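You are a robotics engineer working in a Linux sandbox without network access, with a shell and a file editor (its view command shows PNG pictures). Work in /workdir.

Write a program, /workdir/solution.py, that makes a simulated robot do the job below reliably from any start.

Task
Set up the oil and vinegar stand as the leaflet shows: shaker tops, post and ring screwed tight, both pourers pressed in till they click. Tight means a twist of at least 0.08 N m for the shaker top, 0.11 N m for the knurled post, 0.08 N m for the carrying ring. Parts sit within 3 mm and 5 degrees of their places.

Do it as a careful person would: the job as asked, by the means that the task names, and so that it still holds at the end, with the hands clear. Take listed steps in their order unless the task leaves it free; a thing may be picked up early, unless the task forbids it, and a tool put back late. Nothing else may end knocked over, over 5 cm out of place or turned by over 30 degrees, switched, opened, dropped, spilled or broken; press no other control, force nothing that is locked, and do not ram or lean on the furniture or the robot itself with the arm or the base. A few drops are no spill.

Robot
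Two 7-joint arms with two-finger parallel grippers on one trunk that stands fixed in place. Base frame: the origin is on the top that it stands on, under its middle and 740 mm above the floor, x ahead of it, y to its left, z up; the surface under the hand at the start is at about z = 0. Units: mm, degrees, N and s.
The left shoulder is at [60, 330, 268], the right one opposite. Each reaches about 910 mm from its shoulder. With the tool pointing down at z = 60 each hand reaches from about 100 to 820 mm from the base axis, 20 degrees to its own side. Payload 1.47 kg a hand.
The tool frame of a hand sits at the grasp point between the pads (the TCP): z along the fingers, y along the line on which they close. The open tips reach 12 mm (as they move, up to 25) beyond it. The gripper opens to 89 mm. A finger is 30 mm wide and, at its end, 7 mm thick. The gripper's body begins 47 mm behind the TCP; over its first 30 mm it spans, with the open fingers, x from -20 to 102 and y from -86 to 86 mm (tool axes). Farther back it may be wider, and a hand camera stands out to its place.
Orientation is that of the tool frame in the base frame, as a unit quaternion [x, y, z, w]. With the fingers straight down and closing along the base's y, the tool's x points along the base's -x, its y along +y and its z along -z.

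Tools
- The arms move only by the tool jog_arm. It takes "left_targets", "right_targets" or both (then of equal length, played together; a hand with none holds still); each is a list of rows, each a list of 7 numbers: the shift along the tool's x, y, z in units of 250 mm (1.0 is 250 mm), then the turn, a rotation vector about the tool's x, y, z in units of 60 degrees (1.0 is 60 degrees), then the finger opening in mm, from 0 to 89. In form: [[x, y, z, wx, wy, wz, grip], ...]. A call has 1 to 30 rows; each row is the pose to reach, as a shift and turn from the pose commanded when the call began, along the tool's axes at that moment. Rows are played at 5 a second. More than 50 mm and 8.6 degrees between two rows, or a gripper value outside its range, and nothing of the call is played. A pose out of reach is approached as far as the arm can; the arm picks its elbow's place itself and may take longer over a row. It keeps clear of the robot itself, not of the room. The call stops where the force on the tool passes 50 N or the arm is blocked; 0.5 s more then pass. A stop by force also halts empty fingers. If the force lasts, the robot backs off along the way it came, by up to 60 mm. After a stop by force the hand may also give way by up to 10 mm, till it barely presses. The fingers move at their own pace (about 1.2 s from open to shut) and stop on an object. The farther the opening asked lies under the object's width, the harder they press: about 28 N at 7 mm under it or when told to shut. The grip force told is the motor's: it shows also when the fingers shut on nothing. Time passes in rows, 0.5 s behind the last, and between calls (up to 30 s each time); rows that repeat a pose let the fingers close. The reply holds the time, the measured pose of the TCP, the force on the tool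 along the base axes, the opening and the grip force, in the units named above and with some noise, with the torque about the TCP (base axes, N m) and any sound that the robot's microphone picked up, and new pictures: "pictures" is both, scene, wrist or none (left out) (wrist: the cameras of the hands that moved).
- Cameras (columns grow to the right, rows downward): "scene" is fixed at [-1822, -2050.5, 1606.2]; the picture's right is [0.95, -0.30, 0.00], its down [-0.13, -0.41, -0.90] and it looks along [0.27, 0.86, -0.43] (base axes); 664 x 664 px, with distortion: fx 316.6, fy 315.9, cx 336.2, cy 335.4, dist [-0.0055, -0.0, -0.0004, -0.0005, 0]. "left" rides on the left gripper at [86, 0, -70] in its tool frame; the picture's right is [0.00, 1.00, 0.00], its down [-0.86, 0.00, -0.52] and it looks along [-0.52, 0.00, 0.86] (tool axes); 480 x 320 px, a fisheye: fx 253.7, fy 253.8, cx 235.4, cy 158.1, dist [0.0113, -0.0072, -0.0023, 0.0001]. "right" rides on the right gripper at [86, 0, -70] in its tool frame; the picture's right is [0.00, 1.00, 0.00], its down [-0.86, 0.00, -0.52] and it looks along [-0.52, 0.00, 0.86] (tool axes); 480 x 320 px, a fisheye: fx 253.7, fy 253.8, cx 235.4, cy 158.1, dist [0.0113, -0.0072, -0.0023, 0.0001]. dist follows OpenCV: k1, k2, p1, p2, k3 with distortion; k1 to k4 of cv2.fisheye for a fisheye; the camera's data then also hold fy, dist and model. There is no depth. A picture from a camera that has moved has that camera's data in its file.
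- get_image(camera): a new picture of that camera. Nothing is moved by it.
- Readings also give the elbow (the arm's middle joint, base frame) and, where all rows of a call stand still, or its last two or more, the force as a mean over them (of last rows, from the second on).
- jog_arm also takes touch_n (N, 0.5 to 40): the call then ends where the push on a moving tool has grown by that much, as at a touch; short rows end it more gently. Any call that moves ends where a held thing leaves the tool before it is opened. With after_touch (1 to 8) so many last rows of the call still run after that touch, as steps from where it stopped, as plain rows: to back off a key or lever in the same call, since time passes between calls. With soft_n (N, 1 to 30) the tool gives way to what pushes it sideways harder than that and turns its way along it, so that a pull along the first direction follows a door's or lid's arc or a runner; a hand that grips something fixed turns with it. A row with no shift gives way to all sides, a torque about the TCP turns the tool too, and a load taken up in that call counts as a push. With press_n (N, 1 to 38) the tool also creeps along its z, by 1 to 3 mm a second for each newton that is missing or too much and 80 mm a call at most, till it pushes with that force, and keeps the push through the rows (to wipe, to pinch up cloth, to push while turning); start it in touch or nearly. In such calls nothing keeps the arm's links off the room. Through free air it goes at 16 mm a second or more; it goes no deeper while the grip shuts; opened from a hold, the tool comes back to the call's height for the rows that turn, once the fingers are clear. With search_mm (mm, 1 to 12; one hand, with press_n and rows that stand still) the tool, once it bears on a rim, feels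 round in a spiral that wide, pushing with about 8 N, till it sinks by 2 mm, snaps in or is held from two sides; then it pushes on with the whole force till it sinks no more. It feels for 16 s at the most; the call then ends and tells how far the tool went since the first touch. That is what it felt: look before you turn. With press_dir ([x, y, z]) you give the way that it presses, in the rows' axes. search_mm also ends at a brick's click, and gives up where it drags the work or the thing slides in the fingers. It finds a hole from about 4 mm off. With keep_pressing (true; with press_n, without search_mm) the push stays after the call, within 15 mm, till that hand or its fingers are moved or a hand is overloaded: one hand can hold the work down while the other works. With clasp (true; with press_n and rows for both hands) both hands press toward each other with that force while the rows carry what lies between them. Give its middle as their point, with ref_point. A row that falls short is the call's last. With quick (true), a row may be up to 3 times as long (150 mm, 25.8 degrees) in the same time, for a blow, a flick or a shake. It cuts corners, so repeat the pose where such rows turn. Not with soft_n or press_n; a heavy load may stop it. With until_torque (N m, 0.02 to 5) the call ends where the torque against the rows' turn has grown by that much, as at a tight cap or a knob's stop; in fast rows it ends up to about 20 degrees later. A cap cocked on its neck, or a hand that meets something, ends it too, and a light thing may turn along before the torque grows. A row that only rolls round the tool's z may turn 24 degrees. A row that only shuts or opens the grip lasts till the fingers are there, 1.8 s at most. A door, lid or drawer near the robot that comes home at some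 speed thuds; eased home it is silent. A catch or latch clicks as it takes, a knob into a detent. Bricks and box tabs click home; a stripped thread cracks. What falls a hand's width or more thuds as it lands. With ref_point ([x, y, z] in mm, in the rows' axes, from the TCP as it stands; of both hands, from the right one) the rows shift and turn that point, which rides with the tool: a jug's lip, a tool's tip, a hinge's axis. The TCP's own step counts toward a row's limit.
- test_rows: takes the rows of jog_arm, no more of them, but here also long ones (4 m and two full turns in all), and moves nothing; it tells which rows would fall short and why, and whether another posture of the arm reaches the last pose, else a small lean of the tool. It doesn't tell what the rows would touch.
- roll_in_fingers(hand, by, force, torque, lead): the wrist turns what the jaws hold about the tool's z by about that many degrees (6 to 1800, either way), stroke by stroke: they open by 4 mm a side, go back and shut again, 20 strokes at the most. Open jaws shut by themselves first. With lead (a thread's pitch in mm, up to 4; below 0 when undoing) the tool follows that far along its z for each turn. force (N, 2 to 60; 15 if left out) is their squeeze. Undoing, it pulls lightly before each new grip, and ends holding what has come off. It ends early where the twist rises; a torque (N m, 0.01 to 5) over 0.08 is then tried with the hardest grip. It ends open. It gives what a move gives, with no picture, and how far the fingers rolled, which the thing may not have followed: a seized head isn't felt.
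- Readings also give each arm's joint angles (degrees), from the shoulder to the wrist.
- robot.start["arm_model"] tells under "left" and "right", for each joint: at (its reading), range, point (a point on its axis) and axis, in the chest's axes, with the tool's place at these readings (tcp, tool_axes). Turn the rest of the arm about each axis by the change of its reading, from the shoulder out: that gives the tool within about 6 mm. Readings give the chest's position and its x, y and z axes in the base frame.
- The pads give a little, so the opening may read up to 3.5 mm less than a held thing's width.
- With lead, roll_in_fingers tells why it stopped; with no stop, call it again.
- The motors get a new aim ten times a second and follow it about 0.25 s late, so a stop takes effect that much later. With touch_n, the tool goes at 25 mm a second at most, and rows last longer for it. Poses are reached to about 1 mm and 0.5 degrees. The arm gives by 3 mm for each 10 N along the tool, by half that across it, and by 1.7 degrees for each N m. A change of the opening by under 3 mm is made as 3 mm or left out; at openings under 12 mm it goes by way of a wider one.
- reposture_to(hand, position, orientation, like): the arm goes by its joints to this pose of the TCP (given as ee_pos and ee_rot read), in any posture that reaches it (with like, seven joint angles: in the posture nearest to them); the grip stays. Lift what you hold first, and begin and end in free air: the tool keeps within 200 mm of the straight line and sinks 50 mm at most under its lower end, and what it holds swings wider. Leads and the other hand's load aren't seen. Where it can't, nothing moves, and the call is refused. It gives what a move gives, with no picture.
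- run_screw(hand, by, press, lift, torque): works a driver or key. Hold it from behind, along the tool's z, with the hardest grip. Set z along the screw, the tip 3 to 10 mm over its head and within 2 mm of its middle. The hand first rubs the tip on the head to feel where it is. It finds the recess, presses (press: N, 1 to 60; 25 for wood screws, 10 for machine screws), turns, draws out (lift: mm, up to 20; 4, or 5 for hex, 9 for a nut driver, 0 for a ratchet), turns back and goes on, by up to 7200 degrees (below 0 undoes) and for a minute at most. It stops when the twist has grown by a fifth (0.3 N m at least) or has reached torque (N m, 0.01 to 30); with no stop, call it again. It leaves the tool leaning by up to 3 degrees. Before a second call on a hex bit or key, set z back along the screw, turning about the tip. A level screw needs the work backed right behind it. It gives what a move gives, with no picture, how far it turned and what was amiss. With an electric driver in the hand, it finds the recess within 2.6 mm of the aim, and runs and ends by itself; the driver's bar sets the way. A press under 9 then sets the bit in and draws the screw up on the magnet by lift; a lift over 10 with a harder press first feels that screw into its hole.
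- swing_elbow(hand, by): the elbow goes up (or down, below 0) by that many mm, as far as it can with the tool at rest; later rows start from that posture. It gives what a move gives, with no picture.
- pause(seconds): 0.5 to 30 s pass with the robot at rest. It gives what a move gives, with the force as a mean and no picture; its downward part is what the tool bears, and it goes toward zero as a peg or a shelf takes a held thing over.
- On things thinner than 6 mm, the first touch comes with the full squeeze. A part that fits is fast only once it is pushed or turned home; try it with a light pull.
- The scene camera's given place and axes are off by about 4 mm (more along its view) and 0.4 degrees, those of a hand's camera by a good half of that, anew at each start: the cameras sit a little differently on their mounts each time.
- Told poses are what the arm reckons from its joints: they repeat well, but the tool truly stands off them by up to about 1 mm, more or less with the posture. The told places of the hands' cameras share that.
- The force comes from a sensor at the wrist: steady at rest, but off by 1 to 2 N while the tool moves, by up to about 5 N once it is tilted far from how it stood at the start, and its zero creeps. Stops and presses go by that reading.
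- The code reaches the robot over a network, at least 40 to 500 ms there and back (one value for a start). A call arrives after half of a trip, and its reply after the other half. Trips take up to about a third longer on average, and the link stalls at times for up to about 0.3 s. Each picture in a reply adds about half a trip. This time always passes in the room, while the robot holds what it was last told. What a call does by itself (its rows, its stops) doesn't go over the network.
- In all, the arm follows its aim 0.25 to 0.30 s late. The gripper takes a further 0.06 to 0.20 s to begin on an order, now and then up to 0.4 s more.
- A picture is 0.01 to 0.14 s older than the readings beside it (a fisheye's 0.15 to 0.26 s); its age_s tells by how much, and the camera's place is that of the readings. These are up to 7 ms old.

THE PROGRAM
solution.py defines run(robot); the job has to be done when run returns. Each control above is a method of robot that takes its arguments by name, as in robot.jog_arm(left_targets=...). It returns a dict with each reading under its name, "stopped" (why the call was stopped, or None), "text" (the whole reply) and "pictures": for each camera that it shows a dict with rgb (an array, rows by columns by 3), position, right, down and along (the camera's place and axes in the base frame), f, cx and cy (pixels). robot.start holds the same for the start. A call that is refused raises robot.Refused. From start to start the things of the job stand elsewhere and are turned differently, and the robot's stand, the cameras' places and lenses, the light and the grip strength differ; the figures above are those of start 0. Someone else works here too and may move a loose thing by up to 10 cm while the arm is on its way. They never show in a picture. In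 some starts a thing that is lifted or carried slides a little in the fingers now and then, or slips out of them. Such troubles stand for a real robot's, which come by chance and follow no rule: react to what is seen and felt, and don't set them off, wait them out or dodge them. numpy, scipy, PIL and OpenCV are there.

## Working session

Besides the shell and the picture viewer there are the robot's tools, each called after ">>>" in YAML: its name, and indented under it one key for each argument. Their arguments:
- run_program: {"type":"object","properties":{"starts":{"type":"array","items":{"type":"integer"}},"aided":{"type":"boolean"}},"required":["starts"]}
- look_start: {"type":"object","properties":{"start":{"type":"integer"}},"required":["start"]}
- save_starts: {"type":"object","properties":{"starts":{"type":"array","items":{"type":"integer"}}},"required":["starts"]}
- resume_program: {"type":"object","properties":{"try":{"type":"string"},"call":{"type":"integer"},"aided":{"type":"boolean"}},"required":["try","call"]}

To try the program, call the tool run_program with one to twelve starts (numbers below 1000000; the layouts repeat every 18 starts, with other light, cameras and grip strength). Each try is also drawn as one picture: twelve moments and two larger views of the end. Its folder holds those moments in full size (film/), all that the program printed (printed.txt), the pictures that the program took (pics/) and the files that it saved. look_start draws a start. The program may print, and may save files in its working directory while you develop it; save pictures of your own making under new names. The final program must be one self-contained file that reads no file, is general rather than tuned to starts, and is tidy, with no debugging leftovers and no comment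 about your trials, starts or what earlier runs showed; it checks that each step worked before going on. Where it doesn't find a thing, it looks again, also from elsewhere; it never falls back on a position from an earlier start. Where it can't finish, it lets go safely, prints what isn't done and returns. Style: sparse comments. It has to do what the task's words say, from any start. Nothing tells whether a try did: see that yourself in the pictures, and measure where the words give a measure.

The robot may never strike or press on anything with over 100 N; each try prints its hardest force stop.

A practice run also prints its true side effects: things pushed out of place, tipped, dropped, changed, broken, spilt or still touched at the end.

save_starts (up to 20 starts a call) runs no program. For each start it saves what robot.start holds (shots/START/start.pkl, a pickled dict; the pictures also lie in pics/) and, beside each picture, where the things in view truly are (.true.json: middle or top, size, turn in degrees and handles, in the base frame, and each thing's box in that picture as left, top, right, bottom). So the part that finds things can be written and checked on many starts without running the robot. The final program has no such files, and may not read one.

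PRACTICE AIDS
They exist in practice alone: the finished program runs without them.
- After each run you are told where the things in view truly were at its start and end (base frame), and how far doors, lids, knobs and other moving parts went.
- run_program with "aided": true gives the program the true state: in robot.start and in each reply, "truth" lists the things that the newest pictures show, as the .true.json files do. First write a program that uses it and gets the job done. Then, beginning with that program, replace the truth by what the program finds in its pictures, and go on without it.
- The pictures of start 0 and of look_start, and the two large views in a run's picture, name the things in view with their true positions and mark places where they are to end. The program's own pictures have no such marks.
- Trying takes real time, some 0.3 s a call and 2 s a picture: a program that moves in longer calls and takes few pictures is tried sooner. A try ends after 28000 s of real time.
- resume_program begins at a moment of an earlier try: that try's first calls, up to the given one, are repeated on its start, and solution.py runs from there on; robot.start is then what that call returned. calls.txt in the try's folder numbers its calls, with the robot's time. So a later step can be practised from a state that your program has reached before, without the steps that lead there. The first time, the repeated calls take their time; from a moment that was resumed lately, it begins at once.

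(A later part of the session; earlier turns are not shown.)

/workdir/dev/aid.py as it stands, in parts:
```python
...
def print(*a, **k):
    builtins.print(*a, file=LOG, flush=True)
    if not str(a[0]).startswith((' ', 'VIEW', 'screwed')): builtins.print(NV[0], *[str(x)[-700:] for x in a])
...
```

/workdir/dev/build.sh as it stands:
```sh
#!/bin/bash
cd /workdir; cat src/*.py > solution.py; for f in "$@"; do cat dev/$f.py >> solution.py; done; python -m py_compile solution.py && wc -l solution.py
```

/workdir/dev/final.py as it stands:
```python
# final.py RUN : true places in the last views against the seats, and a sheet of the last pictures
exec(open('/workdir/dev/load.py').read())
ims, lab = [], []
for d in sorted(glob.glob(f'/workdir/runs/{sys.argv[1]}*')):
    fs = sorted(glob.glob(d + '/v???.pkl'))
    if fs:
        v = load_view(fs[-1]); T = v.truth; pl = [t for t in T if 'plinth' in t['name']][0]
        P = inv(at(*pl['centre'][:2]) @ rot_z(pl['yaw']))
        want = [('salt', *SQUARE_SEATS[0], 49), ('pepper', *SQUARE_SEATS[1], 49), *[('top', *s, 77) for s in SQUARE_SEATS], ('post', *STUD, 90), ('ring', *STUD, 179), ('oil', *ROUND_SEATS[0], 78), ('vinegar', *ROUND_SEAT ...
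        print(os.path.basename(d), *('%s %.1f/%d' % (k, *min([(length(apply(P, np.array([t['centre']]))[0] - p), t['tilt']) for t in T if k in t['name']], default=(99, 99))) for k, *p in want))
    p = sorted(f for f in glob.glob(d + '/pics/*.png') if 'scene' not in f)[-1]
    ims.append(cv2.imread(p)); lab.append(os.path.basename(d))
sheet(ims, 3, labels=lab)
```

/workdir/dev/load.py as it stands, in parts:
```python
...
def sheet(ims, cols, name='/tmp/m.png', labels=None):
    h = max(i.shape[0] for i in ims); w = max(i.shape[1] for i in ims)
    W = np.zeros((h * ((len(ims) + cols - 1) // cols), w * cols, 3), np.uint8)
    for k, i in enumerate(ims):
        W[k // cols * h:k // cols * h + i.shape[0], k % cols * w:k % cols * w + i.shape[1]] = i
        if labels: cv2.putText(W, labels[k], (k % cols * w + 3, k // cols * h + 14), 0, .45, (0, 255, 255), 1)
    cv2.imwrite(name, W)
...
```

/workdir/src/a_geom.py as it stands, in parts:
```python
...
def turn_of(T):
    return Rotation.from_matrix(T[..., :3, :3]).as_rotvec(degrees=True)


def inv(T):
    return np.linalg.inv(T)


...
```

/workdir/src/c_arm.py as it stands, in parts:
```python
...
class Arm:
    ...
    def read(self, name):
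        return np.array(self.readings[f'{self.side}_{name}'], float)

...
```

View /tmp/m.png

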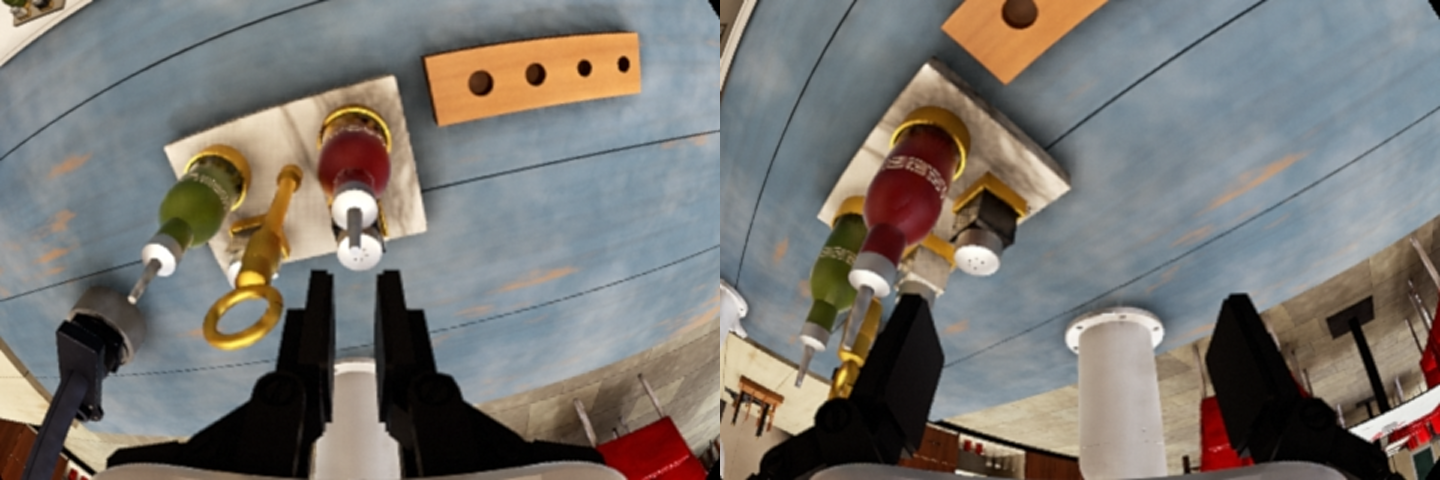

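>>> run_program:
  starts: [58,59,60,61,62,63]

```text
start 58: the program ran to its end; ended at 582 s after 371 calls; force stops 0; side effects: none; picture: runs/049_start58/film.png
truly, at the start (base frame, mm): salt shaker middle [126.0, -180.0, 29.0], turned -56.0 degrees; pepper shaker middle [248.0, 88.0, 29.0], turned 19.0 degrees; oil bottle middle [264.0, 231.0, 58.0], turned -8.0 degrees; vinegar bottle middle [118.0, 135.0, 58.0], turned -6.0 degrees; shaker top middle [123.0, 3.0, 9.0], turned 1.0 degrees; shaker top middle [512.0, -113.0, 9.0], turned 52.0 degrees; knurled post middle [403.0, -184.0, 75.0], turned -45.0 degrees; carrying ring middle [378.0, -11.0, 7.0], turned 94.0 degrees; pourer middle [368.0, -299.0, 11.0], turned -77.0 degrees; pourer middle [624.0, -311.0, 11.0], turned -46.0 degrees; leaflet middle [550.0, 81.0, 133.0], turned -50.0 degrees; marble plinth middle [251.0, -102.0, 20.0], turned -45.0 degrees; fittings block middle [446.0, -226.0, 10.0], turned -45.0 degrees
truly, at the end (base frame, mm): salt shaker middle [194.0, -96.0, 49.0], turned -46.0 degrees; pepper shaker middle [257.0, -160.0, 49.0], turned -44.0 degrees; oil bottle middle [232.0, -40.0, 78.0], turned -65.0 degrees; vinegar bottle middle [313.0, -122.0, 78.0], turned -1.0 degrees; shaker top middle [257.0, -160.0, 77.0], turned -156.0 degrees; shaker top middle [194.0, -96.0, 77.0], turned -133.0 degrees; knurled post middle [260.0, -94.0, 90.0], turned -75.0 degrees; carrying ring middle [260.0, -94.0, 179.0], turned -57.0 degrees; pourer middle [232.0, -40.0, 151.0], turned 16.0 degrees; pourer middle [313.0, -122.0, 151.0], turned -45.0 degrees
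The stand is set up.

start 59: the program ran to its end; ended at 649 s after 410 calls; force stops 0; side effects: none; picture: runs/049_start59/film.png
truly, at the start (base frame, mm): salt shaker middle [232.0, -69.0, 29.0], turned 56.0 degrees; pepper shaker middle [184.0, 147.0, 29.0], turned -42.0 degrees; oil bottle middle [300.0, 33.0, 58.0], turned 63.0 degrees; vinegar bottle middle [164.0, -44.0, 58.0], turned 142.0 degrees; shaker top middle [504.0, -87.0, 9.0], turned 79.0 degrees; shaker top middle [315.0, -281.0, 9.0], turned -86.0 degrees; knurled post middle [546.0, -206.0, 75.0], turned -29.0 degrees; carrying ring middle [537.0, -409.0, 7.0], turned -136.0 degrees; pourer middle [449.0, -266.0, 11.0], turned -35.0 degrees; pourer middle [683.0, -408.0, 11.0], turned 81.0 degrees; leaflet middle [626.0, 13.0, 133.0], turned -44.0 degrees; marble plinth middle [357.0, -138.0, 20.0], turned -45.0 degrees; fittings block middle [599.0, -235.0, 10.0], turned -29.0 degrees
truly, at the end (base frame, mm): salt shaker middle [300.0, -131.0, 49.0], turned 44.0 degrees; pepper shaker middle [364.0, -195.0, 49.0], turned -46.0 degrees; oil bottle middle [337.0, -76.0, 78.0], turned 32.0 degrees; vinegar bottle middle [420.0, -158.0, 78.0], turned -147.0 degrees; shaker top middle [364.0, -195.0, 77.0], turned -121.0 degrees; shaker top middle [300.0, -131.0, 77.0], turned 126.0 degrees; knurled post middle [366.0, -129.0, 90.0], turned 15.0 degrees; carrying ring middle [366.0, -129.0, 179.0], turned 134.0 degrees; pourer middle [337.0, -76.0, 151.0], turned 90.0 degrees; pourer middle [420.0, -158.0, 151.0], turned -38.0 degrees
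The stand is set up.

start 60: the program ran to its end; ended at 638 s after 385 calls; force stops 0; side effects: none; picture: runs/049_start60/film.png
truly, at the start (base frame, mm): salt shaker middle [97.0, -135.0, 29.0], turned -69.0 degrees; pepper shaker middle [227.0, 134.0, 29.0], turned 38.0 degrees; oil bottle middle [145.0, 26.0, 58.0], turned 18.0 degrees; vinegar bottle middle [372.0, 33.0, 58.0], turned -17.0 degrees; shaker top middle [200.0, -208.0, 9.0], turned -53.0 degrees; shaker top middle [525.0, -121.0, 9.0], turned -27.0 degrees; knurled post middle [427.0, -236.0, 75.0], turned -44.0 degrees; carrying ring middle [371.0, -319.0, 7.0], turned 155.0 degrees; pourer middle [605.0, -236.0, 11.0], turned 30.0 degrees; pourer middle [670.0, -324.0, 11.0], turned 146.0 degrees; leaflet middle [497.0, 158.0, 133.0], turned -48.0 degrees; marble plinth middle [322.0, -103.0, 20.0], turned -45.0 degrees; fittings block middle [470.0, -278.0, 10.0], turned -44.0 degrees
truly, at the end (base frame, mm): salt shaker middle [264.0, -95.0, 49.0], turned -45.0 degrees; pepper shaker middle [327.0, -160.0, 49.0], turned 46.0 degrees; oil bottle middle [302.0, -40.0, 78.0], turned 55.0 degrees; vinegar bottle middle [383.0, -123.0, 78.0], turned -8.0 degrees; shaker top middle [264.0, -95.0, 77.0], turned 132.0 degrees; shaker top middle [327.0, -160.0, 77.0], turned 135.0 degrees; knurled post middle [329.0, -94.0, 90.0], turned -79.0 degrees; carrying ring middle [329.0, -94.0, 179.0], turned -44.0 degrees; pourer middle [383.0, -123.0, 151.0], turned -30.0 degrees; leaflet middle [497.0, 158.0, 133.0], turned -48.0 degrees
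The stand is set up.

start 61: the program ran to its end; ended at 702 s after 397 calls; force stops 0; side effects: none; picture: runs/049_start61/film.png
truly, at the start (base frame, mm): salt shaker middle [92.0, -86.0, 29.0], turned 29.0 degrees; pepper shaker middle [277.0, 121.0, 29.0], turned 132.0 degrees; oil bottle middle [386.0, 30.0, 58.0], turned -44.0 degrees; shaker top middle [184.0, -194.0, 9.0], turned 24.0 degrees; knurled post middle [394.0, -156.0, 75.0], turned -54.0 degrees; carrying ring middle [527.0, -49.0, 7.0], turned -97.0 degrees; pourer middle [268.0, -263.0, 11.0], turned -170.0 degrees; pourer middle [442.0, -14.0, 11.0], turned -48.0 degrees; fittings block middle [430.0, -204.0, 10.0], turned -54.0 degrees; leaflet middle [383.0, 239.0, 133.0], turned -42.0 degrees; marble plinth middle [251.0, -32.0, 20.0], turned -45.0 degrees; water glass middle [894.0, -124.0, 45.0], turned -20.0 degrees
truly, at the end (base frame, mm): salt shaker middle [194.0, -26.0, 49.0], turned 44.0 degrees; pepper shaker middle [257.0, -89.0, 49.0], turned 134.0 degrees; oil bottle middle [232.0, 30.0, 78.0], turned -80.0 degrees; vinegar bottle middle [314.0, -51.0, 78.0], turned 104.0 degrees; shaker top middle [194.0, -26.0, 77.0], turned -69.0 degrees; shaker top middle [257.0, -89.0, 77.0], turned -141.0 degrees; knurled post middle [260.0, -23.0, 90.0], turned -85.0 degrees; carrying ring middle [260.0, -23.0, 179.0], turned -45.0 degrees; pourer middle [232.0, 30.0, 151.0], turned 164.0 degrees; pourer middle [314.0, -52.0, 151.0], turned -27.0 degrees; leaflet middle [383.0, 239.0, 133.0], turned -42.0 degrees
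the shaker top is not where it was
reposture_to was refused: it found no way there; nothing moved
The stand is set up.

start 62: the program ran to its end; ended at 1382 s after 624 calls; force stops 0; side effects: none; picture: runs/049_start62/film.png
truly, at the start (base frame, mm): salt shaker middle [199.0, 226.0, 29.0], turned 98.0 degrees; pepper shaker middle [171.0, -161.0, 29.0], turned 32.0 degrees; oil bottle middle [77.0, -105.0, 58.0], turned -68.0 degrees; vinegar bottle middle [101.0, 138.0, 58.0], turned 40.0 degrees; shaker top middle [394.0, 13.0, 9.0], turned -156.0 degrees; shaker top middle [544.0, -281.0, 9.0], turned -104.0 degrees; knurled post middle [415.0, -117.0, 75.0], turned -45.0 degrees; carrying ring middle [333.0, -223.0, 7.0], turned -67.0 degrees; pourer middle [485.0, -94.0, 11.0], turned -42.0 degrees; pourer middle [416.0, -201.0, 11.0], turned -37.0 degrees; leaflet middle [545.0, 126.0, 133.0], turned -58.0 degrees; fittings block middle [457.0, -159.0, 10.0], turned -45.0 degrees; marble plinth middle [251.0, -32.0, 20.0], turned -45.0 degrees
truly, at the end (base frame, mm): salt shaker middle [194.0, -25.0, 49.0], turned 45.0 degrees; pepper shaker middle [258.0, -89.0, 49.0], turned 44.0 degrees; oil bottle middle [231.0, 30.0, 78.0], turned 48.0 degrees; vinegar bottle middle [314.0, -51.0, 78.0], turned 22.0 degrees; shaker top middle [258.0, -89.0, 77.0], turned 28.0 degrees; shaker top middle [194.0, -25.0, 77.0], turned 105.0 degrees; knurled post middle [260.0, -23.0, 90.0], turned -1.0 degrees; carrying ring middle [260.0, -23.0, 179.0], turned -43.0 degrees; pourer middle [314.0, -51.0, 151.0], turned -31.0 degrees; pourer middle [231.0, 30.0, 151.0], turned 92.0 degrees; leaflet middle [545.0, 126.0, 133.0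], turned -58.0 degrees
stopped (left hand): the held thing left the tool; the commanded pose is now the measured one
no way to take hold of the oil bottle where it lay
no way to take hold of the oil bottle where it lay
no way to take hold of the oil bottle where it lay
no way to take hold of the oil bottle where it lay
no way to take hold of the oil bottle where it lay
no way to take hold of the oil bottle where it lay
no way to take hold of the oil bottle where it lay
no way to take hold of the oil bottle where it lay
no way to take hold of the oil bottle where it lay
The stand is set up.

start 63: the program ran to its end; ended at 618 s after 395 calls; force stops 0; side effects: none; picture: runs/049_start63/film.png
truly, at the start (base frame, mm): salt shaker middle [285.0, 72.0, 29.0], turned -176.0 degrees; pepper shaker middle [263.0, -248.0, 29.0], turned -161.0 degrees; oil bottle middle [78.0, 80.0, 58.0], turned -126.0 degrees; vinegar bottle middle [439.0, -7.0, 58.0], turned 26.0 degrees; shaker top middle [185.0, -172.0, 9.0], turned -144.0 degrees; shaker top middle [481.0, -475.0, 9.0], turned 1.0 degrees; knurled post middle [509.0, -219.0, 75.0], turned -45.0 degrees; carrying ring middle [413.0, -378.0, 7.0], turned -17.0 degrees; pourer middle [673.0, -133.0, 11.0], turned -68.0 degrees; pourer middle [575.0, -449.0, 11.0], turned -42.0 degrees; leaflet middle [532.0, 175.0, 133.0], turned -55.0 degrees; marble plinth middle [357.0, -138.0, 20.0], turned -45.0 degrees; fittings block middle [552.0, -262.0, 10.0], turned -45.0 degrees
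truly, at the end (base frame, mm): salt shaker middle [300.0, -131.0, 49.0], turned 136.0 degrees; pepper shaker middle [364.0, -195.0, 49.0], turned -136.0 degrees; oil bottle middle [337.0, -75.0, 78.0], turned -98.0 degrees; vinegar bottle middle [420.0, -157.0, 78.0], turned 21.0 degrees; shaker top middle [364.0, -195.0, 77.0], turned 25.0 degrees; shaker top middle [300.0, -131.0, 77.0], turned -124.0 degrees; knurled post middle [366.0, -129.0, 90.0], turned -1.0 degrees; carrying ring middle [366.0, -129.0, 179.0], turned -44.0 degrees; pourer middle [420.0, -157.0, 151.0], turned -45.0 degrees; pourer middle [337.0, -75.0, 151.0], turned 1.0 degrees; leaflet middle [532.0, 175.0, 133.0], turned -55.0 degrees
The stand is set up.
```

```bash
cd /workdir && cp solution.py dev/solution_v12.py && python dev/final.py 049 && dev/build.sh aid
```

```text
1801 solution.py
```

View /tmp/m.png

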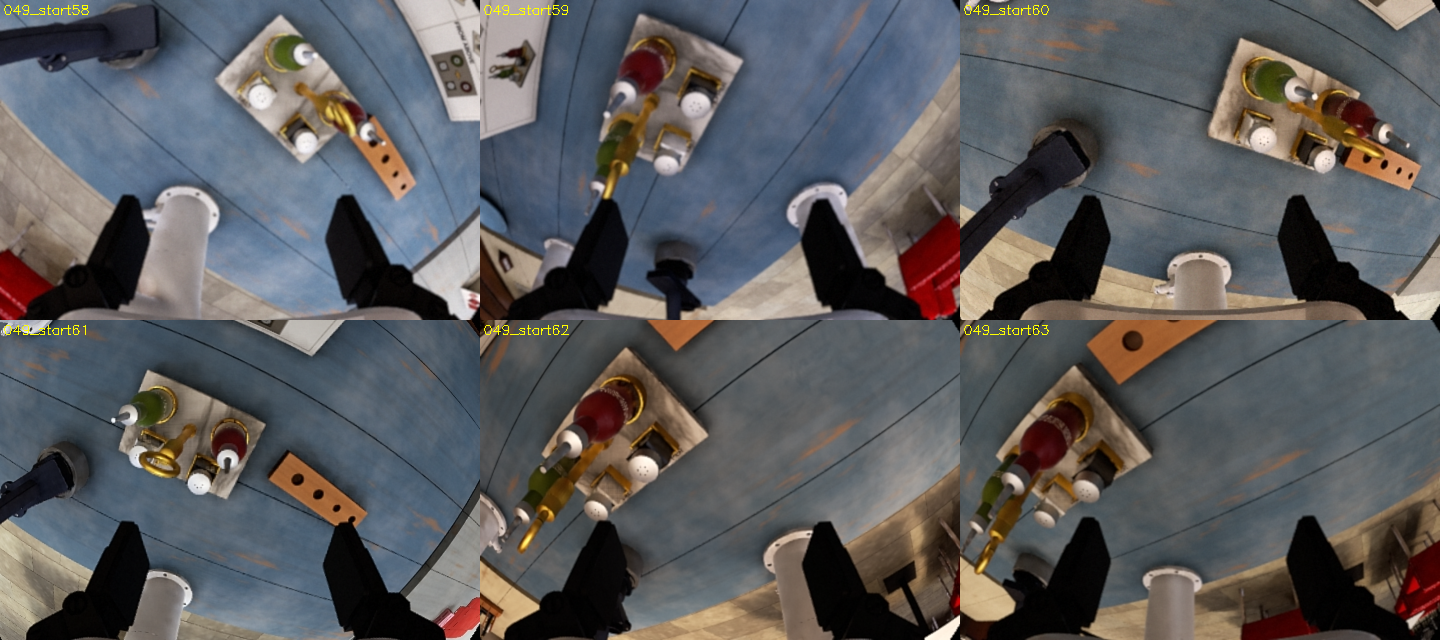

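>>> run_program:
  starts: [58,62]
  aided: true

```text
start 58: the program ran to its end; ended at 573 s after 364 calls; force stops 0; side effects: none; picture: runs/050_start58/film.png
truly, at the start (base frame, mm): salt shaker middle [126.0, -180.0, 29.0], turned -56.0 degrees; pepper shaker middle [248.0, 88.0, 29.0], turned 19.0 degrees; oil bottle middle [264.0, 231.0, 58.0], turned -8.0 degrees; vinegar bottle middle [118.0, 135.0, 58.0], turned -6.0 degrees; shaker top middle [123.0, 3.0, 9.0], turned 1.0 degrees; shaker top middle [512.0, -113.0, 9.0], turned 52.0 degrees; knurled post middle [403.0, -184.0, 75.0], turned -45.0 degrees; carrying ring middle [378.0, -11.0, 7.0], turned 94.0 degrees; pourer middle [368.0, -299.0, 11.0], turned -77.0 degrees; pourer middle [624.0, -311.0, 11.0], turned -46.0 degrees; leaflet middle [550.0, 81.0, 133.0], turned -50.0 degrees; marble plinth middle [251.0, -102.0, 20.0], turned -45.0 degrees; fittings block middle [446.0, -226.0, 10.0], turned -45.0 degrees
truly, at the end (base frame, mm): salt shaker middle [194.0, -96.0, 49.0], turned -47.0 degrees; pepper shaker middle [257.0, -160.0, 49.0], turned -45.0 degrees; oil bottle middle [231.0, -40.0, 78.0], turned -65.0 degrees; vinegar bottle middle [314.0, -122.0, 78.0], turned -14.0 degrees; shaker top middle [257.0, -160.0, 77.0], turned -153.0 degrees; shaker top middle [194.0, -96.0, 77.0], turned -125.0 degrees; knurled post middle [260.0, -94.0, 90.0], turned -74.0 degrees; carrying ring middle [260.0, -94.0, 179.0], turned -46.0 degrees; pourer middle [231.0, -40.0, 151.0], turned 16.0 degrees; pourer middle [314.0, -122.0, 151.0], turned -41.0 degrees; leaflet middle [550.0, 81.0, 133.0], turned -50.0 degrees
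47 The stand is set up.
47 cpu 36.685146707

start 62: the program ran to its end; ended at 735 s after 393 calls; force stops 0; side effects: none; picture: runs/050_start62/film.png
truly, at the start (base frame, mm): salt shaker middle [199.0, 226.0, 29.0], turned 98.0 degrees; pepper shaker middle [171.0, -161.0, 29.0], turned 32.0 degrees; oil bottle middle [77.0, -105.0, 58.0], turned -68.0 degrees; vinegar bottle middle [101.0, 138.0, 58.0], turned 40.0 degrees; shaker top middle [394.0, 13.0, 9.0], turned -156.0 degrees; shaker top middle [544.0, -281.0, 9.0], turned -104.0 degrees; knurled post middle [415.0, -117.0, 75.0], turned -45.0 degrees; carrying ring middle [333.0, -223.0, 7.0], turned -67.0 degrees; pourer middle [485.0, -94.0, 11.0], turned -42.0 degrees; pourer middle [416.0, -201.0, 11.0], turned -37.0 degrees; leaflet middle [545.0, 126.0, 133.0], turned -58.0 degrees; fittings block middle [457.0, -159.0, 10.0], turned -45.0 degrees; marble plinth middle [251.0, -32.0, 20.0], turned -45.0 degrees
truly, at the end (base frame, mm): salt shaker middle [194.0, -25.0, 49.0], turned 134.0 degrees; pepper shaker middle [258.0, -89.0, 49.0], turned 45.0 degrees; oil bottle middle [231.0, 30.0, 78.0], turned 40.0 degrees; vinegar bottle middle [313.0, -51.0, 78.0], turned 112.0 degrees; shaker top middle [258.0, -89.0, 77.0], turned 30.0 degrees; shaker top middle [194.0, -25.0, 77.0], turned 102.0 degrees; knurled post middle [260.0, -23.0, 90.0], turned 6.0 degrees; carrying ring middle [260.0, -23.0, 179.0], turned -44.0 degrees; pourer middle [313.0, -51.0, 151.0], turned -42.0 degrees; pourer middle [231.0, 30.0, 151.0], turned 87.0 degrees; leaflet middle [545.0, 126.0, 133.0], turned -58.0 degrees
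5 lose salt shaker in look [198.8 224.7  28.9] truth [237.0, 135.0, 29.0] 100.0 0 err [-38.2  89.7  -0.1]
12 dabs pepper shaker 3
50 The stand is set up.
50 cpu 37.208515535
```

```bash
cd /workdir && cat dev/load.py | head -40; cat dev/mkresume.py; ls runs/049_start58/pics/*.png | wc -l; python - <<'E'
exec(open('/workdir/dev/load.py').read())
fs=sorted(f for f in glob.glob('runs/049_start58/pics/*.png') if 'scene' not in f)
print([os.path.basename(f)[:-4] for f in fs])
fs=fs[-22:-13]
sheet([cv2.imread(f) for f in fs],3,labels=[os.path.basename(f) for f in fs])
E
```

```text
import glob, pickle, json, time, sys, os
for _f in sorted(glob.glob('/workdir/src/*.py')): exec(compile(open(_f).read(), _f, 'exec'))
np.set_printoptions(precision=2, suppress=True, linewidth=200)
def overlay(view, things, others=(), s=4, crop=None, gamma=.7, pad=14, rot=True):
    im = (255 * (np.clip(np.exp(view.image / 130) - 30, 0, 255) / 255) ** gamma).astype(np.uint8)[..., ::-1]
    im = cv2.resize(im, None, fx=s, fy=s, interpolation=cv2.INTER_CUBIC); allp = []
    for t in things:
        P = view.visible_edges(t, [o for o in others if o is not t])
        if not len(P): continue
        uv, n, c = view.across_edges(t.pose, P, 3); off, st = nearest_edge(c); allp.append(uv)
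        for p, o, k in zip(uv, off, st):
            cv2.circle(im, tuple(np.rint((p + .5) * s - .5).astype(int).tolist()), 1, (0, 255, 0) if abs(o) < 1 and k > 7 else (0, 0, 255), -1)
    if crop and allp:
        uv = np.vstack(allp); c = (uv.min(0) + uv.max(0)) / 2; h = max((uv.max(0) - uv.min(0)) / 2) + pad
        M = np.array([[crop / (2 * h * s), 0, -(c[0] - h) * crop / (2 * h)], [0, crop / (2 * h * s), -(c[1] - h) * crop / (2 * h)]])
        im = cv2.warpAffine(im, M, (crop, crop))
    elif crop: im = cv2.resize(im, (crop, crop))
    return np.ascontiguousarray(im[::-1, ::-1]) if rot else im
def sheet(ims, cols, name='/tmp/m.png', labels=None):
    h = max(i.shape[0] for i in ims); w = max(i.shape[1] for i in ims)
    W = np.zeros((h * ((len(ims) + cols - 1) // cols), w * cols, 3), np.uint8)
    for k, i in enumerate(ims):
        W[k // cols * h:k // cols * h + i.shape[0], k % cols * w:k % cols * w + i.shape[1]] = i
        if labels: cv2.putText(W, labels[k], (k % cols * w + 3, k // cols * h + 14), 0, .45, (0, 255, 255), 1)
    cv2.imwrite(name, W)
def load_view(f):
    d = pickle.load(open(f, 'rb')); p = dict(d['picture']); p['rgb'] = cv2.imdecode(p['rgb'], 1)
    if int(f.split('runs/')[-1][:3]) <= 32: d['pose'] = d['tcp'] @ at(-.55, .3, -.8) @ inv(d['tcp']) @ d['pose']
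    v = View(p, d['pose'], [Thing(n, s, P) for n, s, P in d['blockers']]); v.d = d; v.truth = d['truth']; return v
def make(name):
    col = [c for k, c in (('pepper', BLACK), ('oil', GREEN), ('vinegar', RED), ('', WHITE)) if k in name][0]
    if 'ouzo' in name: return None
    for k, c in (('shaker top', Top), ('shaker', Shaker), ('bottle', Bottle), ('post', Post), ('ring', Ring), ('pourer', Pourer)):
        if k in name: return c(name, None, None, col)
    if 'leaflet' in name: return Leaflet(name, Leaflet.solids)
    for k, c in (('plinth', PLINTH), ('block', Block.solids)):
        if k in name: return Thing(name, c)
def believed(v):
    out = []
    for n, P, h in v.d['things']:
# mkresume.py RUN VIEW : writes dev/resume.py, which starts from what was believed at that view
import pickle, sys, numpy as np
run, n = sys.argv[1], int(sys.argv[2])
d = pickle.load(open(f'/workdir/runs/{run}/v{n:03d}.pkl', 'rb'))
state = [(name, None if P is None else P.round(3).tolist(), h) for name, P, h in d['things']]
open('/workdir/dev/resume.py', 'w').write(f'''
STATE = {state!r}
def fold_arms(self):
    cell = self.cell
    for t, (n, P, h) in zip(cell.things, STATE): t.pose = None if P is None else np.array(P)
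    for t, (n, P, h) in zip(cell.things, STATE):
        if h and P: t.ride_on(t.base); t.home = True
        if not P: t.handled = True
    cell.set_table(cell.things[0].pose)
    self.sight.prior = around(np.array({sys.argv[3]}), 100)
    self.parts = self.parts[:{sys.argv[4]}]
Job.fold_arms = fold_arms
_run2 = run
def run(robot):
    row = [[0, 0, 0, 0, 0, 0, 89]]
    robot.jog_arm(left_targets=row, right_targets=row, pictures='none')
    robot.start.update(robot.pause(seconds=1))
    robot.start['pictures'] = dict((s, robot.get_image(camera=s)['pictures'][s]) for s in HANDS)
    _run2(robot)
''')
calls = [l.split() for l in open(f'/workdir/runs/{run}/calls.txt')]
print([c for c in calls if c[-1] == 'get_image'][n - 1], [(n, h) for n, P, h in state], [t for t in d['truth'] if 'top' in t['name']])
51
['000_left', '000_right', '007_left', '011_right', '019_right', '023_right', '026_right', '036_left', '046_left', '055_left', '060_left', '070_left', '088_left', '094_left', '104_left', '112_left', '117_left', '131_left', '136_left', '145_left', '153_left', '157_left', '171_left', '176_left', '185_left', '193_left', '198_left', '221_left', '230_right', '239_right', '247_right', '252_right', '287_right', '292_right', '300_right', '307_right', '312_right', '320_right', '328_right', '333_right', '342_right', '350_right', '355_right', '368_right', '374_right', '382_right', '390_right', '396_right', '411_right', '415_right']
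```

View /tmp/m.png

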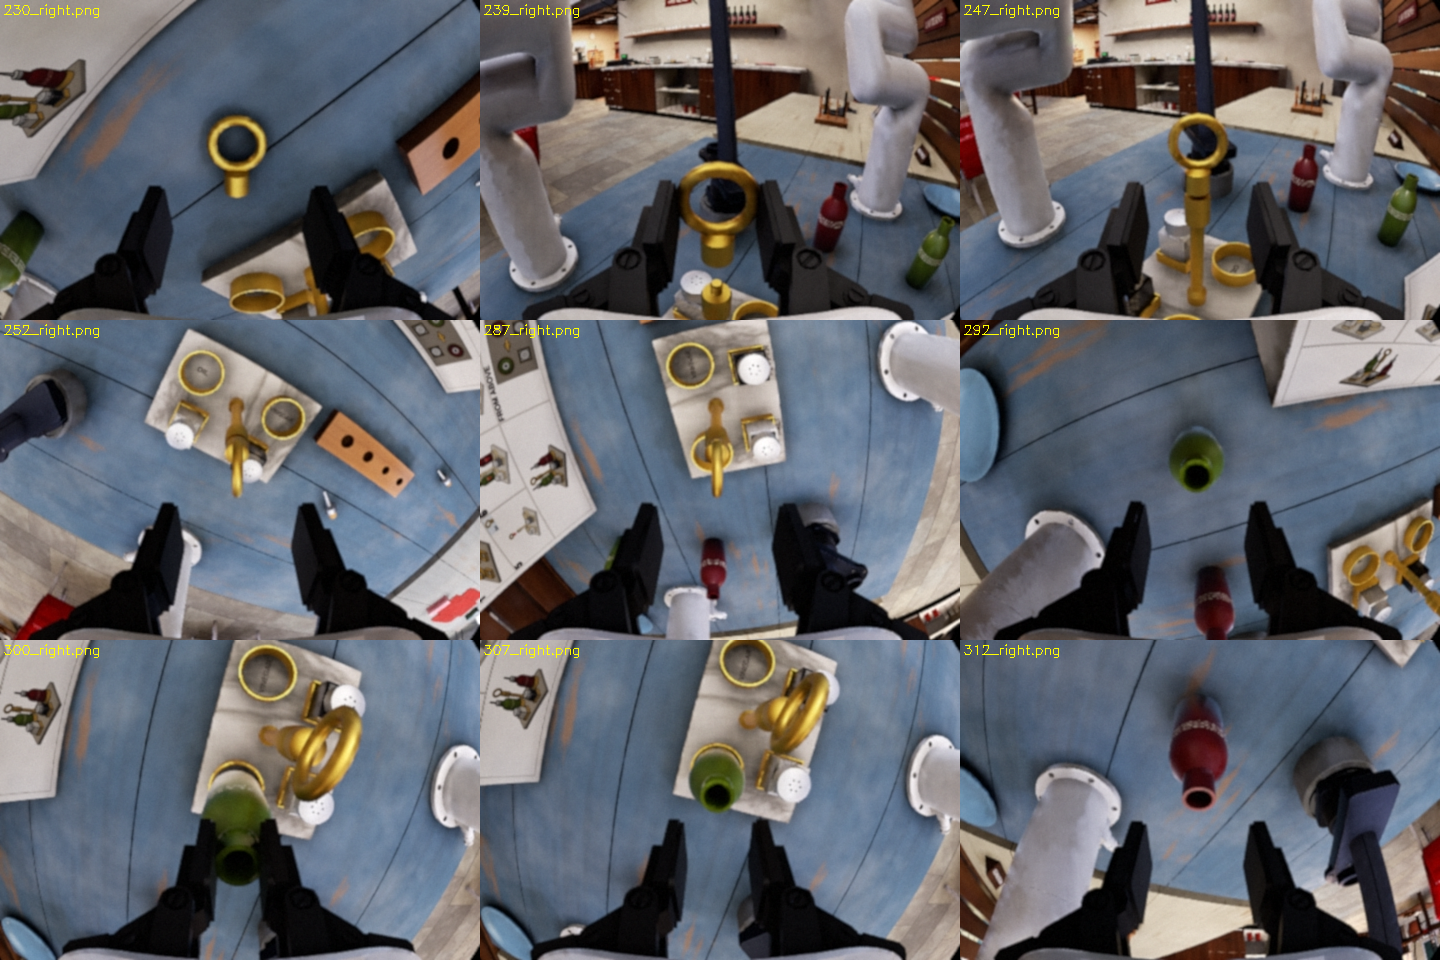

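```bash
cd /workdir && n=$(grep -n "screwed carrying" runs/050_start58/log.txt | cut -d: -f1); sed -n "$((n-58)),$((n))p" runs/050_start58/log.txt | cut -c1-220; grep -n get_image runs/049_start58/calls.txt | sed -n 27,31p; cat runs/049_start58/pics/252_right.json; 
```

```text
  300 r jog9 {'touch_n': 7} [380.7 -11.2  25.4] q [ 44  18   1 133  -1  30  42] w 66.9 F [ 0.  -0.2  0.2] Tz 0.03  
  301 r jog1  [380.8 -11.2  25.6] q [ 44  18   1 133  -1  30  42] w 40.8 F [-0.4 -0.2  0.4] Tz 0.02  
  303 r jog7  [380.8 -11.2  50.2] q [ 44  14   1 132  -1  34  42] w 40.8 F [ 0.  -0.2 -0.6] Tz 0.03  
  306 r rep  [362.3 -91.4 126.7] q [ 25   9   6 123  13  71 -38] w 40.8 F [ 0.  -0.2 -0.2] Tz 0.02  
  308 r rep  [ 310.8 -126.4  270.7] q [  18    4    0  113   28  109 -118] w 40.8 F [ 0.  -0.4 -0.3] Tz -0.01  
  309 r rep  [279.  -98.8 213.4] q [  16   35    1  109   41  127 -157] w 40.8 F [ 0.2 -0.3 -0.1] Tz 0.02  
VIEW 27 bring_over right cpu 20
    fit carrying ring 0.76 moved [-0.9  0.2 -0.4] [-0.2  0.8  0.1] truth [260.0, -94.0, 214.0] -105.0 1 err [-0.1  0.3 -1.2]
    fit plinth 0.86 moved [-1. -0.  0.] [0.  0.  0.6] truth [251.0, -103.0, 20.0] -45.0 0 err [-0.5  0.8 59.8]
    fit knurled post 0.89 moved [0.  0.1 0. ] [0. 0. 0.] truth [260.0, -94.0, 90.0] -72.0 0 err [-1.   0.4 -0.2]
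  312 r jog2  [277.9 -98.4 201.3] q [  16   36    1  109   40  126 -158] w 40.8 F [ 0.2 -0.2 -0.1] Tz 0.04  
  313 r jog2 {'touch_n': 7} [278.1 -98.9 194.2] q [  16   37    1  108   40  125 -158] w 40.8 F [ 0.3 -0.4  0.1] Tz 0.02  
  316 r jog13 {'touch_n': 5} [277.9 -98.9 182.7] q [  16   38    2  108   39  124 -159] w 40.8 F [ 0.3 -0.5  0.7] Tz 0.03 row 11 (right hand): the force on the tool changed by as much as was asked; 
  dab carrying ring h 0.1 fit -0.3
  317 r jog1  [277.9 -98.9 182.6] q [  16   39    2  108   39  124 -159] w 50.7 F [ 0.3 -0.2  0.7] Tz 0.04  
  318 r jog3  [ 336.  -114.4  174.7] q [  12   47    2   94   38  130 -156] w 50.7 F [ 0.1 -0.5  0.4] Tz -0.01  
VIEW 28 check_seated right cpu 20
    fit plinth 0.87 moved [-0.  -0.1  0.2] [ 0.   0.  -0.1] truth [251.0, -103.0, 20.0] -45.0 0 err [-0.5  0.7 66.2]
    fit carrying ring 0.88 moved [-0.  -0.  -0.2] [-0.1  0.   0.7] truth [260.0, -94.0, 183.0] -104.0 0 err [-1.   0.3 -1.1]
  321 r jog1  [ 335.8 -114.4  174.6] q [  12   47    2   94   38  130 -156] w 55.5 F [ 0.  -0.3  0.6] Tz 0.02  
  323 r rep  [ 316.5 -104.   271.7] q [  16    1    1  117   34  104 -104] w 55.5 F [ 0.  -0.1  0.4] Tz 0.02  
  325 r rep  [259.4 -94.2 270.7] q [ 49 -33   1 140   0  74 -26] w 55.5 F [-0.2  0.  -0.2] Tz 0.03  
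VIEW 29 reach_down right cpu 21
    fit plinth 0.82 moved [ 0.5 -0.1 -0. ] [ 0.   0.  -0.1] truth [251.0, -103.0, 20.0] -45.0 0 err [-0.   0.6 66. ]
    fit carrying ring 0.85 moved [ 0.1 -0.7  0. ] [0.  0.  0.4] truth [260.0, -94.0, 183.0] -104.0 0 err [-0.4 -0.6 -1.1]
  328 r jog1  [259.8 -95.2 256.2] q [ 49 -33   1 142   0  71 -26] w 55.5 F [ 0.1 -0.1 -0.1] Tz 0.02  
  330 r jog9 {'touch_n': 7} [259.8 -95.  210.6] q [ 48 -31   1 148   1  63 -26] w 55.5 F [-0.1 -0.1  0. ] Tz 0.02  
  332 r jog1  [259.5 -95.  210.3] q [ 48 -31   1 148   1  63 -26] w 6.9 F [-1.3  0.4  0.1] Tz 0.04  
  334 r jog8  [259.8 -94.7 213. ] q [ 48 -31   1 148   1  63 -26] w 6.9 F [ 0.  -0.2 -0.5] Tz 0.02  
  338 r jog16  [259.9 -95.  213.4] q [ 63 -32 -12 148  -7  64 -96] w 6.9 F [ 0.2 -0.1 -0.6] Tz 0.03  
  339 r jog3  [259.9 -94.9 210.2] q [ 65 -32 -13 148  -8  63 -95] w 6.9 F [-0.2 -0.3  0.4] Tz 0.03  
  340 r jog1  [259.9 -94.9 210.2] q [ 65 -32 -13 148  -8  63 -95] w 6.9 F [ 0.  -0.1  0.3] Tz 0.03  
  343 r jog13 {'until_torque': 0.2} [260.2 -93.6 209.8] q [  8 -39  37 148  24  67 145] w 6.9 F [ 0.7  3.5 -0.8] Tz 0.04  
  345 r jog1  [260.  -95.1 209.4] q [  8 -39  36 148  24  68 144] w 55.5 F [-0.4 -0.4  0.3] Tz 0.03  
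  347 r jog9  [259.5 -95.1 209.7] q [ 46 -32   3 149   2  62 -15] w 55.5 F [-0.1 -0.2  0.2] Tz 0.02  
  349 r jog1  [259.4 -94.9 209.6] q [ 46 -32   3 149   2  62 -15] w 6.9 F [-1.   0.2  0.3] Tz 0.04  
  351 r jog9 {'until_torque': 0.2} [260.2 -93.5 208.7] q [  8 -39  37 148  24  67 145] w 6.9 F [1.  3.7 0. ] Tz 0.04  
  353 r jog1  [260.2 -93.5 208.6] q [  8 -39  37 148  24  68 145] w 56.4 F [ 0.  -0.4 -0.1] Tz 0.03  
  356 r jog9  [259.6 -95.1 209. ] q [ 45 -32   4 149   3  62 -16] w 56.4 F [ 0.  -0.4 -0.1] Tz 0.03  
  358 r jog1  [259.3 -95.1 208.8] q [ 45 -32   4 149   3  62 -16] w 6.9 F [-1.1  0.1  0.2] Tz 0.04  
  360 r jog9 {'until_torque': 0.2} [260.  -93.7 208.4] q [  8 -39  37 148  24  67 145] w 6.9 F [1.  3.9 0.1] Tz 0.04  
  363 r jog1  [260.1 -93.7 208.3] q [  8 -39  37 148  24  67 145] w 55.5 F [ 0.  -0.5  0.1] Tz 0.02  
  365 r jog9  [259.4 -95.  208.4] q [ 45 -31   4 149   3  62 -16] w 55.5 F [ 0.1 -0.4  0.4] Tz 0.02  
  367 r jog1  [259.2 -95.  208.1] q [ 45 -31   4 149   3  62 -16] w 6.9 F [-0.5 -0.1  0.1] Tz 0.04  
  369 r jog9 {'until_torque': 0.2} [260.1 -93.6 207.4] q [  8 -39  37 148  24  67 145] w 6.9 F [1.3 4.1 0. ] Tz 0.02  
  371 r jog1  [260.2 -93.5 207.4] q [  8 -39  37 148  24  67 145] w 55.5 F [ 0.2 -0.3  0. ] Tz 0.02  
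  374 r jog9  [259.5 -95.  207.6] q [ 45 -31   4 149   3  62 -16] w 55.5 F [ 0.  -0.2  0.1] Tz 0.02  
  375 r jog1  [259.5 -95.  207.4] q [ 45 -31   4 149   3  62 -16] w 6.9 F [-0.1  0.   0. ] Tz 0.03  
  378 r jog9 {'until_torque': 0.2} [260.  -93.6 206.8] q [  8 -39  37 148  24  67 145] w 6.9 F [0.8 3.5 0.4] Tz 0.03  
  380 r jog1  [260.1 -93.5 206.8] q [  8 -39  37 148  24  67 145] w 55.5 F [-0.2 -0.2  0.2] Tz 0.02  
  382 r jog9  [259.6 -94.8 206.8] q [ 45 -31   4 149   3  62 -16] w 55.5 F [-0.1 -0.1  0. ] Tz 0.02  
  384 r jog1  [259.5 -94.8 206.6] q [ 45 -31   4 149   3  62 -16] w 6.9 F [-0.5 -0.2 -0.1] Tz 0.04  
  390 r jog26 {'until_torque': 0.2} [259.3 -93.9 206.2] q [ 23 -34  24 149  15  64  83] w 6.9 F [-0.1  0.1  0.2] Tz 0.16 row 24 (right hand): the torque grew by the amount asked; the commanded pos 
  392 r jog1  [259.4 -93.9 206.1] q [ 22 -34  24 148  15  64  83] w 56.4 F [ 0.3 -0.4  0. ] Tz 0.02  
  393 r jog3  [259.1 -94.2 265.8] q [ 22 -36  22 140  14  74  83] w 56.4 F [-0.1 -0.4  0.2] Tz 0.02  
VIEW 30 check_seated right cpu 22
    fit plinth 0.84 moved [ 0.9 -0.7 -0.1] [ 0.   0.  -0.2] truth [251.0, -103.0, 20.0] -45.0 0 err [ 0.8 -0.1 63.9]
    fit carrying ring 0.72 moved [-0.4 -0.1  0.6] [ 0.1 -0.2  0.7] truth [260.0, -94.0, 179.0] -46.0 0 err [-0.1 -0.8 -0.5]
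screwed carrying ring 1098.2498516663934
195:195 310.4 s get_image
203:203 324.4 s get_image
210:210 332.9 s get_image
215:215 340.1 s get_image
247:247 406.6 s get_image
{"position": [280.8, -12.0, 341.4], "right": [0.9646, -0.2634, -0.0005], "down": [-0.2253, -0.826, 0.5167], "along": [-0.1365, -0.4983, -0.8561], "f": 253.7, "cx": 235.4, "cy": 158.1, "fy": 253.8, "dist": [0.0113, -0.0072, -0.0023, 0.0001], "model": "fisheye", "age_s": 0.197}
```

```bash
cd /workdir && cat > /tmp/yaw.py <<'E'
exec(open('/workdir/dev/load.py').read())
for d in sorted(glob.glob('/workdir/runs/0[345]*')):
    if int(d.split('runs/')[1][:3])<35: continue
    fs = sorted(glob.glob(d + '/v???.pkl'))
    if not fs: continue
    seq=[]
    for f in fs:
        v=pickle.load(open(f,'rb'))
        th={n:(P,h) for n,P,h in v['things']}
        if th['carrying ring'][1]=='knurled post' and th['carrying ring'][0] is not None:
            r=[t for t in v['truth'] if 'ring' in t['name']]; p=[t for t in v['truth'] if 'plinth' in t['name']]; po=[t for t in v['truth'] if 'post' in t['name']]
            if r and p: seq.append((v['why'], (r[0]['yaw']-p[0]['yaw']+90)%180-90, round((turn_of(inv(th['plinth'][0])@th['carrying ring'][0])[2]+90)%180-90), po[0]['yaw'] if po else None))
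    print(os.path.basename(d), seq[:3])
E
python /tmp/yaw.py
```

```text
035_start10 [('check_seated', 45.0, 45, -66.0), ('reach_down', 45.0, 45, -66.0), ('check_seated', 0.0, 0, -67.0)]
035_start14 [('check_seated', 74.0, 75, -28.0), ('reach_down', 74.0, 75, -28.0), ('check_seated', -4.0, -5, -34.0)]
035_start15 [('check_seated', -59.0, -60, -49.0), ('reach_down', -59.0, -60, -49.0), ('check_seated', 1.0, 0, -50.0)]
035_start16 [('check_seated', 0.0, 0, -149.0), ('reach_down', 0.0, 0, -149.0), ('check_seated', 2.0, 1, -150.0)]
035_start5 [('check_seated', -89.0, 90, 4.0), ('reach_down', -89.0, -90, 4.0), ('check_seated', -2.0, -2, -1.0)]
035_start8 [('check_seated', 30.0, 30, 13.0), ('reach_down', 30.0, 30, 13.0), ('check_seated', -1.0, -1, 7.0)]
038_start4 []
039_start16 [('check_seated', -1.0, 0, -141.0), ('reach_down', -1.0, 0, -141.0), ('check_seated', -5.0, -5, -148.0)]
039_start17 []
039_start18 [('check_seated', 43.0, 45, -49.0), ('reach_down', 43.0, 45, -49.0), ('check_seated', 1.0, 1, -53.0)]
039_start19 [('check_seated', 45.0, 45, -52.0), ('reach_down', 45.0, 45, -52.0), ('check_seated', -2.0, -2, -56.0)]
039_start20 [('check_seated', 45.0, 45, -141.0), ('reach_down', 45.0, 45, -141.0), ('check_seated', 2.0, 1, -142.0)]
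039_start8 [('check_seated', 30.0, 30, 3.0), ('reach_down', 30.0, 30, 3.0), ('check_seated', 0.0, -1, -2.0)]
040_start17 [('check_seated', -88.0, -90, -77.0), ('reach_down', -88.0, 90, -77.0), ('check_seated', 1.0, 2, -78.0)]
040_start21 [('check_seated', -90.0, 90, -74.0), ('reach_down', -90.0, 90, -74.0), ('check_seated', -3.0, -3, -79.0)]
040_start22 [('check_seated', -60.0, -60, -80.0), ('reach_down', -60.0, -60, -80.0), ('check_seated', 1.0, 0, -81.0)]
040_start23 [('check_seated', -90.0, 90, -19.0), ('reach_down', -90.0, 90, -19.0), ('check_seated', -3.0, -3, -25.0)]
040_start24 [('check_seated', -74.0, -75, -57.0), ('reach_down', -74.0, -75, -57.0), ('check_seated', -2.0, -3, -62.0)]
040_start25 [('check_seated', -61.0, -60, -71.0), ('reach_down', -61.0, -60, -71.0), ('check_seated', -2.0, -1, -74.0)]
041_start26 [('check_seated', 31.0, 30, -64.0), ('reach_down', 31.0, 30, -64.0), ('check_seated', 1.0, 1, -65.0)]
041_start27 [('check_seated', 60.0, 60, -51.0), ('reach_down', 60.0, 60, -51.0), ('check_seated', 1.0, 1, -52.0)]
041_start28 [('check_seated', 44.0, 45, -60.0), ('reach_down', 44.0, 45, -60.0), ('check_seated', -2.0, -2, -65.0)]
041_start29 [('check_seated', -75.0, -75, -22.0), ('reach_down', -75.0, -75, -22.0), ('check_seated', 2.0, 2, -22.0)]
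041_start30 [('check_seated', -59.0, -60, -45.0), ('reach_down', -59.0, -60, -45.0), ('check_seated', -3.0, -2, -49.0)]
041_start31 [('check_seated', -60.0, -60, -53.0), ('reach_down', -60.0, -60, -53.0), ('check_seated', -1.0, -1, -54.0)]
042_start32 [('check_seated', -74.0, -75, -34.0), ('reach_down', -74.0, -75, -34.0), ('check_seated', 2.0, 1, -35.0)]
042_start33 [('check_seated', -60.0, -60, -65.0), ('reach_down', -60.0, -60, -65.0), ('check_seated', 1.0, 1, -65.0)]
042_start34 [('check_seated', 0.0, 0, -140.0), ('reach_down', 0.0, 0, -140.0), ('check_seated', -4.0, -4, -145.0)]
042_start35 [('check_seated', 45.0, 45, -79.0), ('reach_down', 45.0, 45, -79.0), ('check_seated', -1.0, -1, -84.0)]
042_start36 [('check_seated', 44.0, 45, -39.0), ('reach_down', 44.0, 45, -39.0), ('check_seated', 0.0, 0, -43.0)]
042_start37 [('check_seated', 42.0, 45, -97.0), ('reach_down', 42.0, 45, -97.0), ('check_seated', -3.0, -3, -102.0)]
043_start38 [('check_seated', 0.0, 0, -112.0), ('reach_down', 0.0, 0, -112.0), ('check_seated', -2.0, -3, -115.0)]
043_start39 [('check_seated', -89.0, 90, -69.0), ('reach_down', -89.0, 90, -69.0), ('check_seated', 1.0, 1, -69.0)]
043_start40 [('check_seated', -61.0, -60, -80.0), ('reach_down', -61.0, -60, -80.0), ('check_seated', 0.0, 0, -82.0)]
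043_start41 [('check_seated', -90.0, 90, 17.0), ('reach_down', -90.0, 90, 17.0), ('check_seated', 1.0, 1, 16.0)]
043_start42 [('check_seated', -74.0, -75, -82.0), ('reach_down', -74.0, -75, -82.0), ('check_seated', 1.0, 1, -83.0)]
043_start43 [('check_seated', -60.0, -60, -75.0), ('reach_down', -60.0, -60, -75.0), ('check_seated', -4.0, -4, -80.0)]
044_start44 [('check_seated', 30.0, 30, 2.0), ('reach_down', 30.0, 30, 2.0), ('check_seated', 0.0, 0, 0.0)]
044_start45 [('check_seated', 61.0, 60, 9.0), ('reach_down', 61.0, 60, 9.0), ('check_seated', 2.0, 2, 9.0)]
044_start46 [('check_seated', 46.0, 45, -69.0), ('reach_down', 46.0, 45, -69.0), ('check_seated', 1.0, 1, -69.0)]
044_start47 [('check_seated', -77.0, -75, -3.0), ('reach_down', -77.0, -75, -3.0), ('check_seated', 1.0, 1, -4.0)]
044_start48 [('check_seated', -59.0, -60, -20.0), ('reach_down', -59.0, -60, -20.0), ('check_seated', 0.0, 0, -20.0)]
044_start49 [('check_seated', -60.0, -60, -64.0), ('reach_down', -60.0, -60, -64.0), ('check_seated', -3.0, -3, -69.0)]
045_start47 [('search', 1.0, 1, -4.0), ('search', 1.0, 1, -4.0), ('search', 1.0, 1, -4.0)]
046_start47 [('search', 1.0, 1, -4.0), ('search', 1.0, 1, -4.0), ('pick', 1.0, 1, -4.0)]
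047_start50 [('check_seated', -75.0, -75, -36.0), ('reach_down', -75.0, -75, -36.0), ('check_seated', 0.0, 0, -38.0)]
047_start51 [('check_seated', -60.0, -60, -63.0), ('reach_down', -60.0, -60, -63.0), ('check_seated', -2.0, -2, -66.0)]
050_start58 [('check_seated', -59.0, -60, -72.0), ('reach_down', -59.0, -60, -72.0), ('check_seated', -1.0, -1, -74.0)]
050_start62 [('check_seated', 30.0, 30, 8.0), ('reach_down', 30.0, 30, 8.0), ('check_seated', 1.0, 0, 6.0)]
```

```bash
cd /workdir && python - <<'E'
exec(open('/workdir/dev/load.py').read())
fs=sorted(f for f in glob.glob('runs/049_start62/pics/*.png') if 'scene' not in f)
print([os.path.basename(f)[:-4] for f in fs])
fs=fs[33:-14]
fs=[fs[i] for i in np.linspace(0,len(fs)-1,12).astype(int)]
sheet([cv2.imread(f) for f in fs],3,labels=[os.path.basename(f) for f in fs])
E
```

```text
['000_left', '000_right', '011_left', '016_right', '024_left', '028_left', '040_right', '046_right', '050_right', '055_right', '065_right', '074_right', '084_left', '094_left', '103_left', '111_right', '122_right', '130_right', '136_right', '150_right', '154_right', '164_right', '171_right', '177_right', '191_right', '195_right', '204_right', '212_right', '216_right', '239_right', '248_left', '256_left', '264_left', '269_left', '304_left', '308_left', '321_left', '324_left', '346_right', '349_right', '371_left', '374_left', '395_right', '398_right', '413_right', '416_right', '436_left', '439_left', '454_left', '457_left', '477_right', '480_right', '495_right', '498_right', '508_left', '525_left', '528_left', '533_left', '547_left', '561_right', '569_right', '577_right', '581_right', '589_right', '596_right', '603_left', '614_left', '621_left', '627_left', '638_left', '645_right', '654_right', '661_right', '667_right', '678_right', '683_right']
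```

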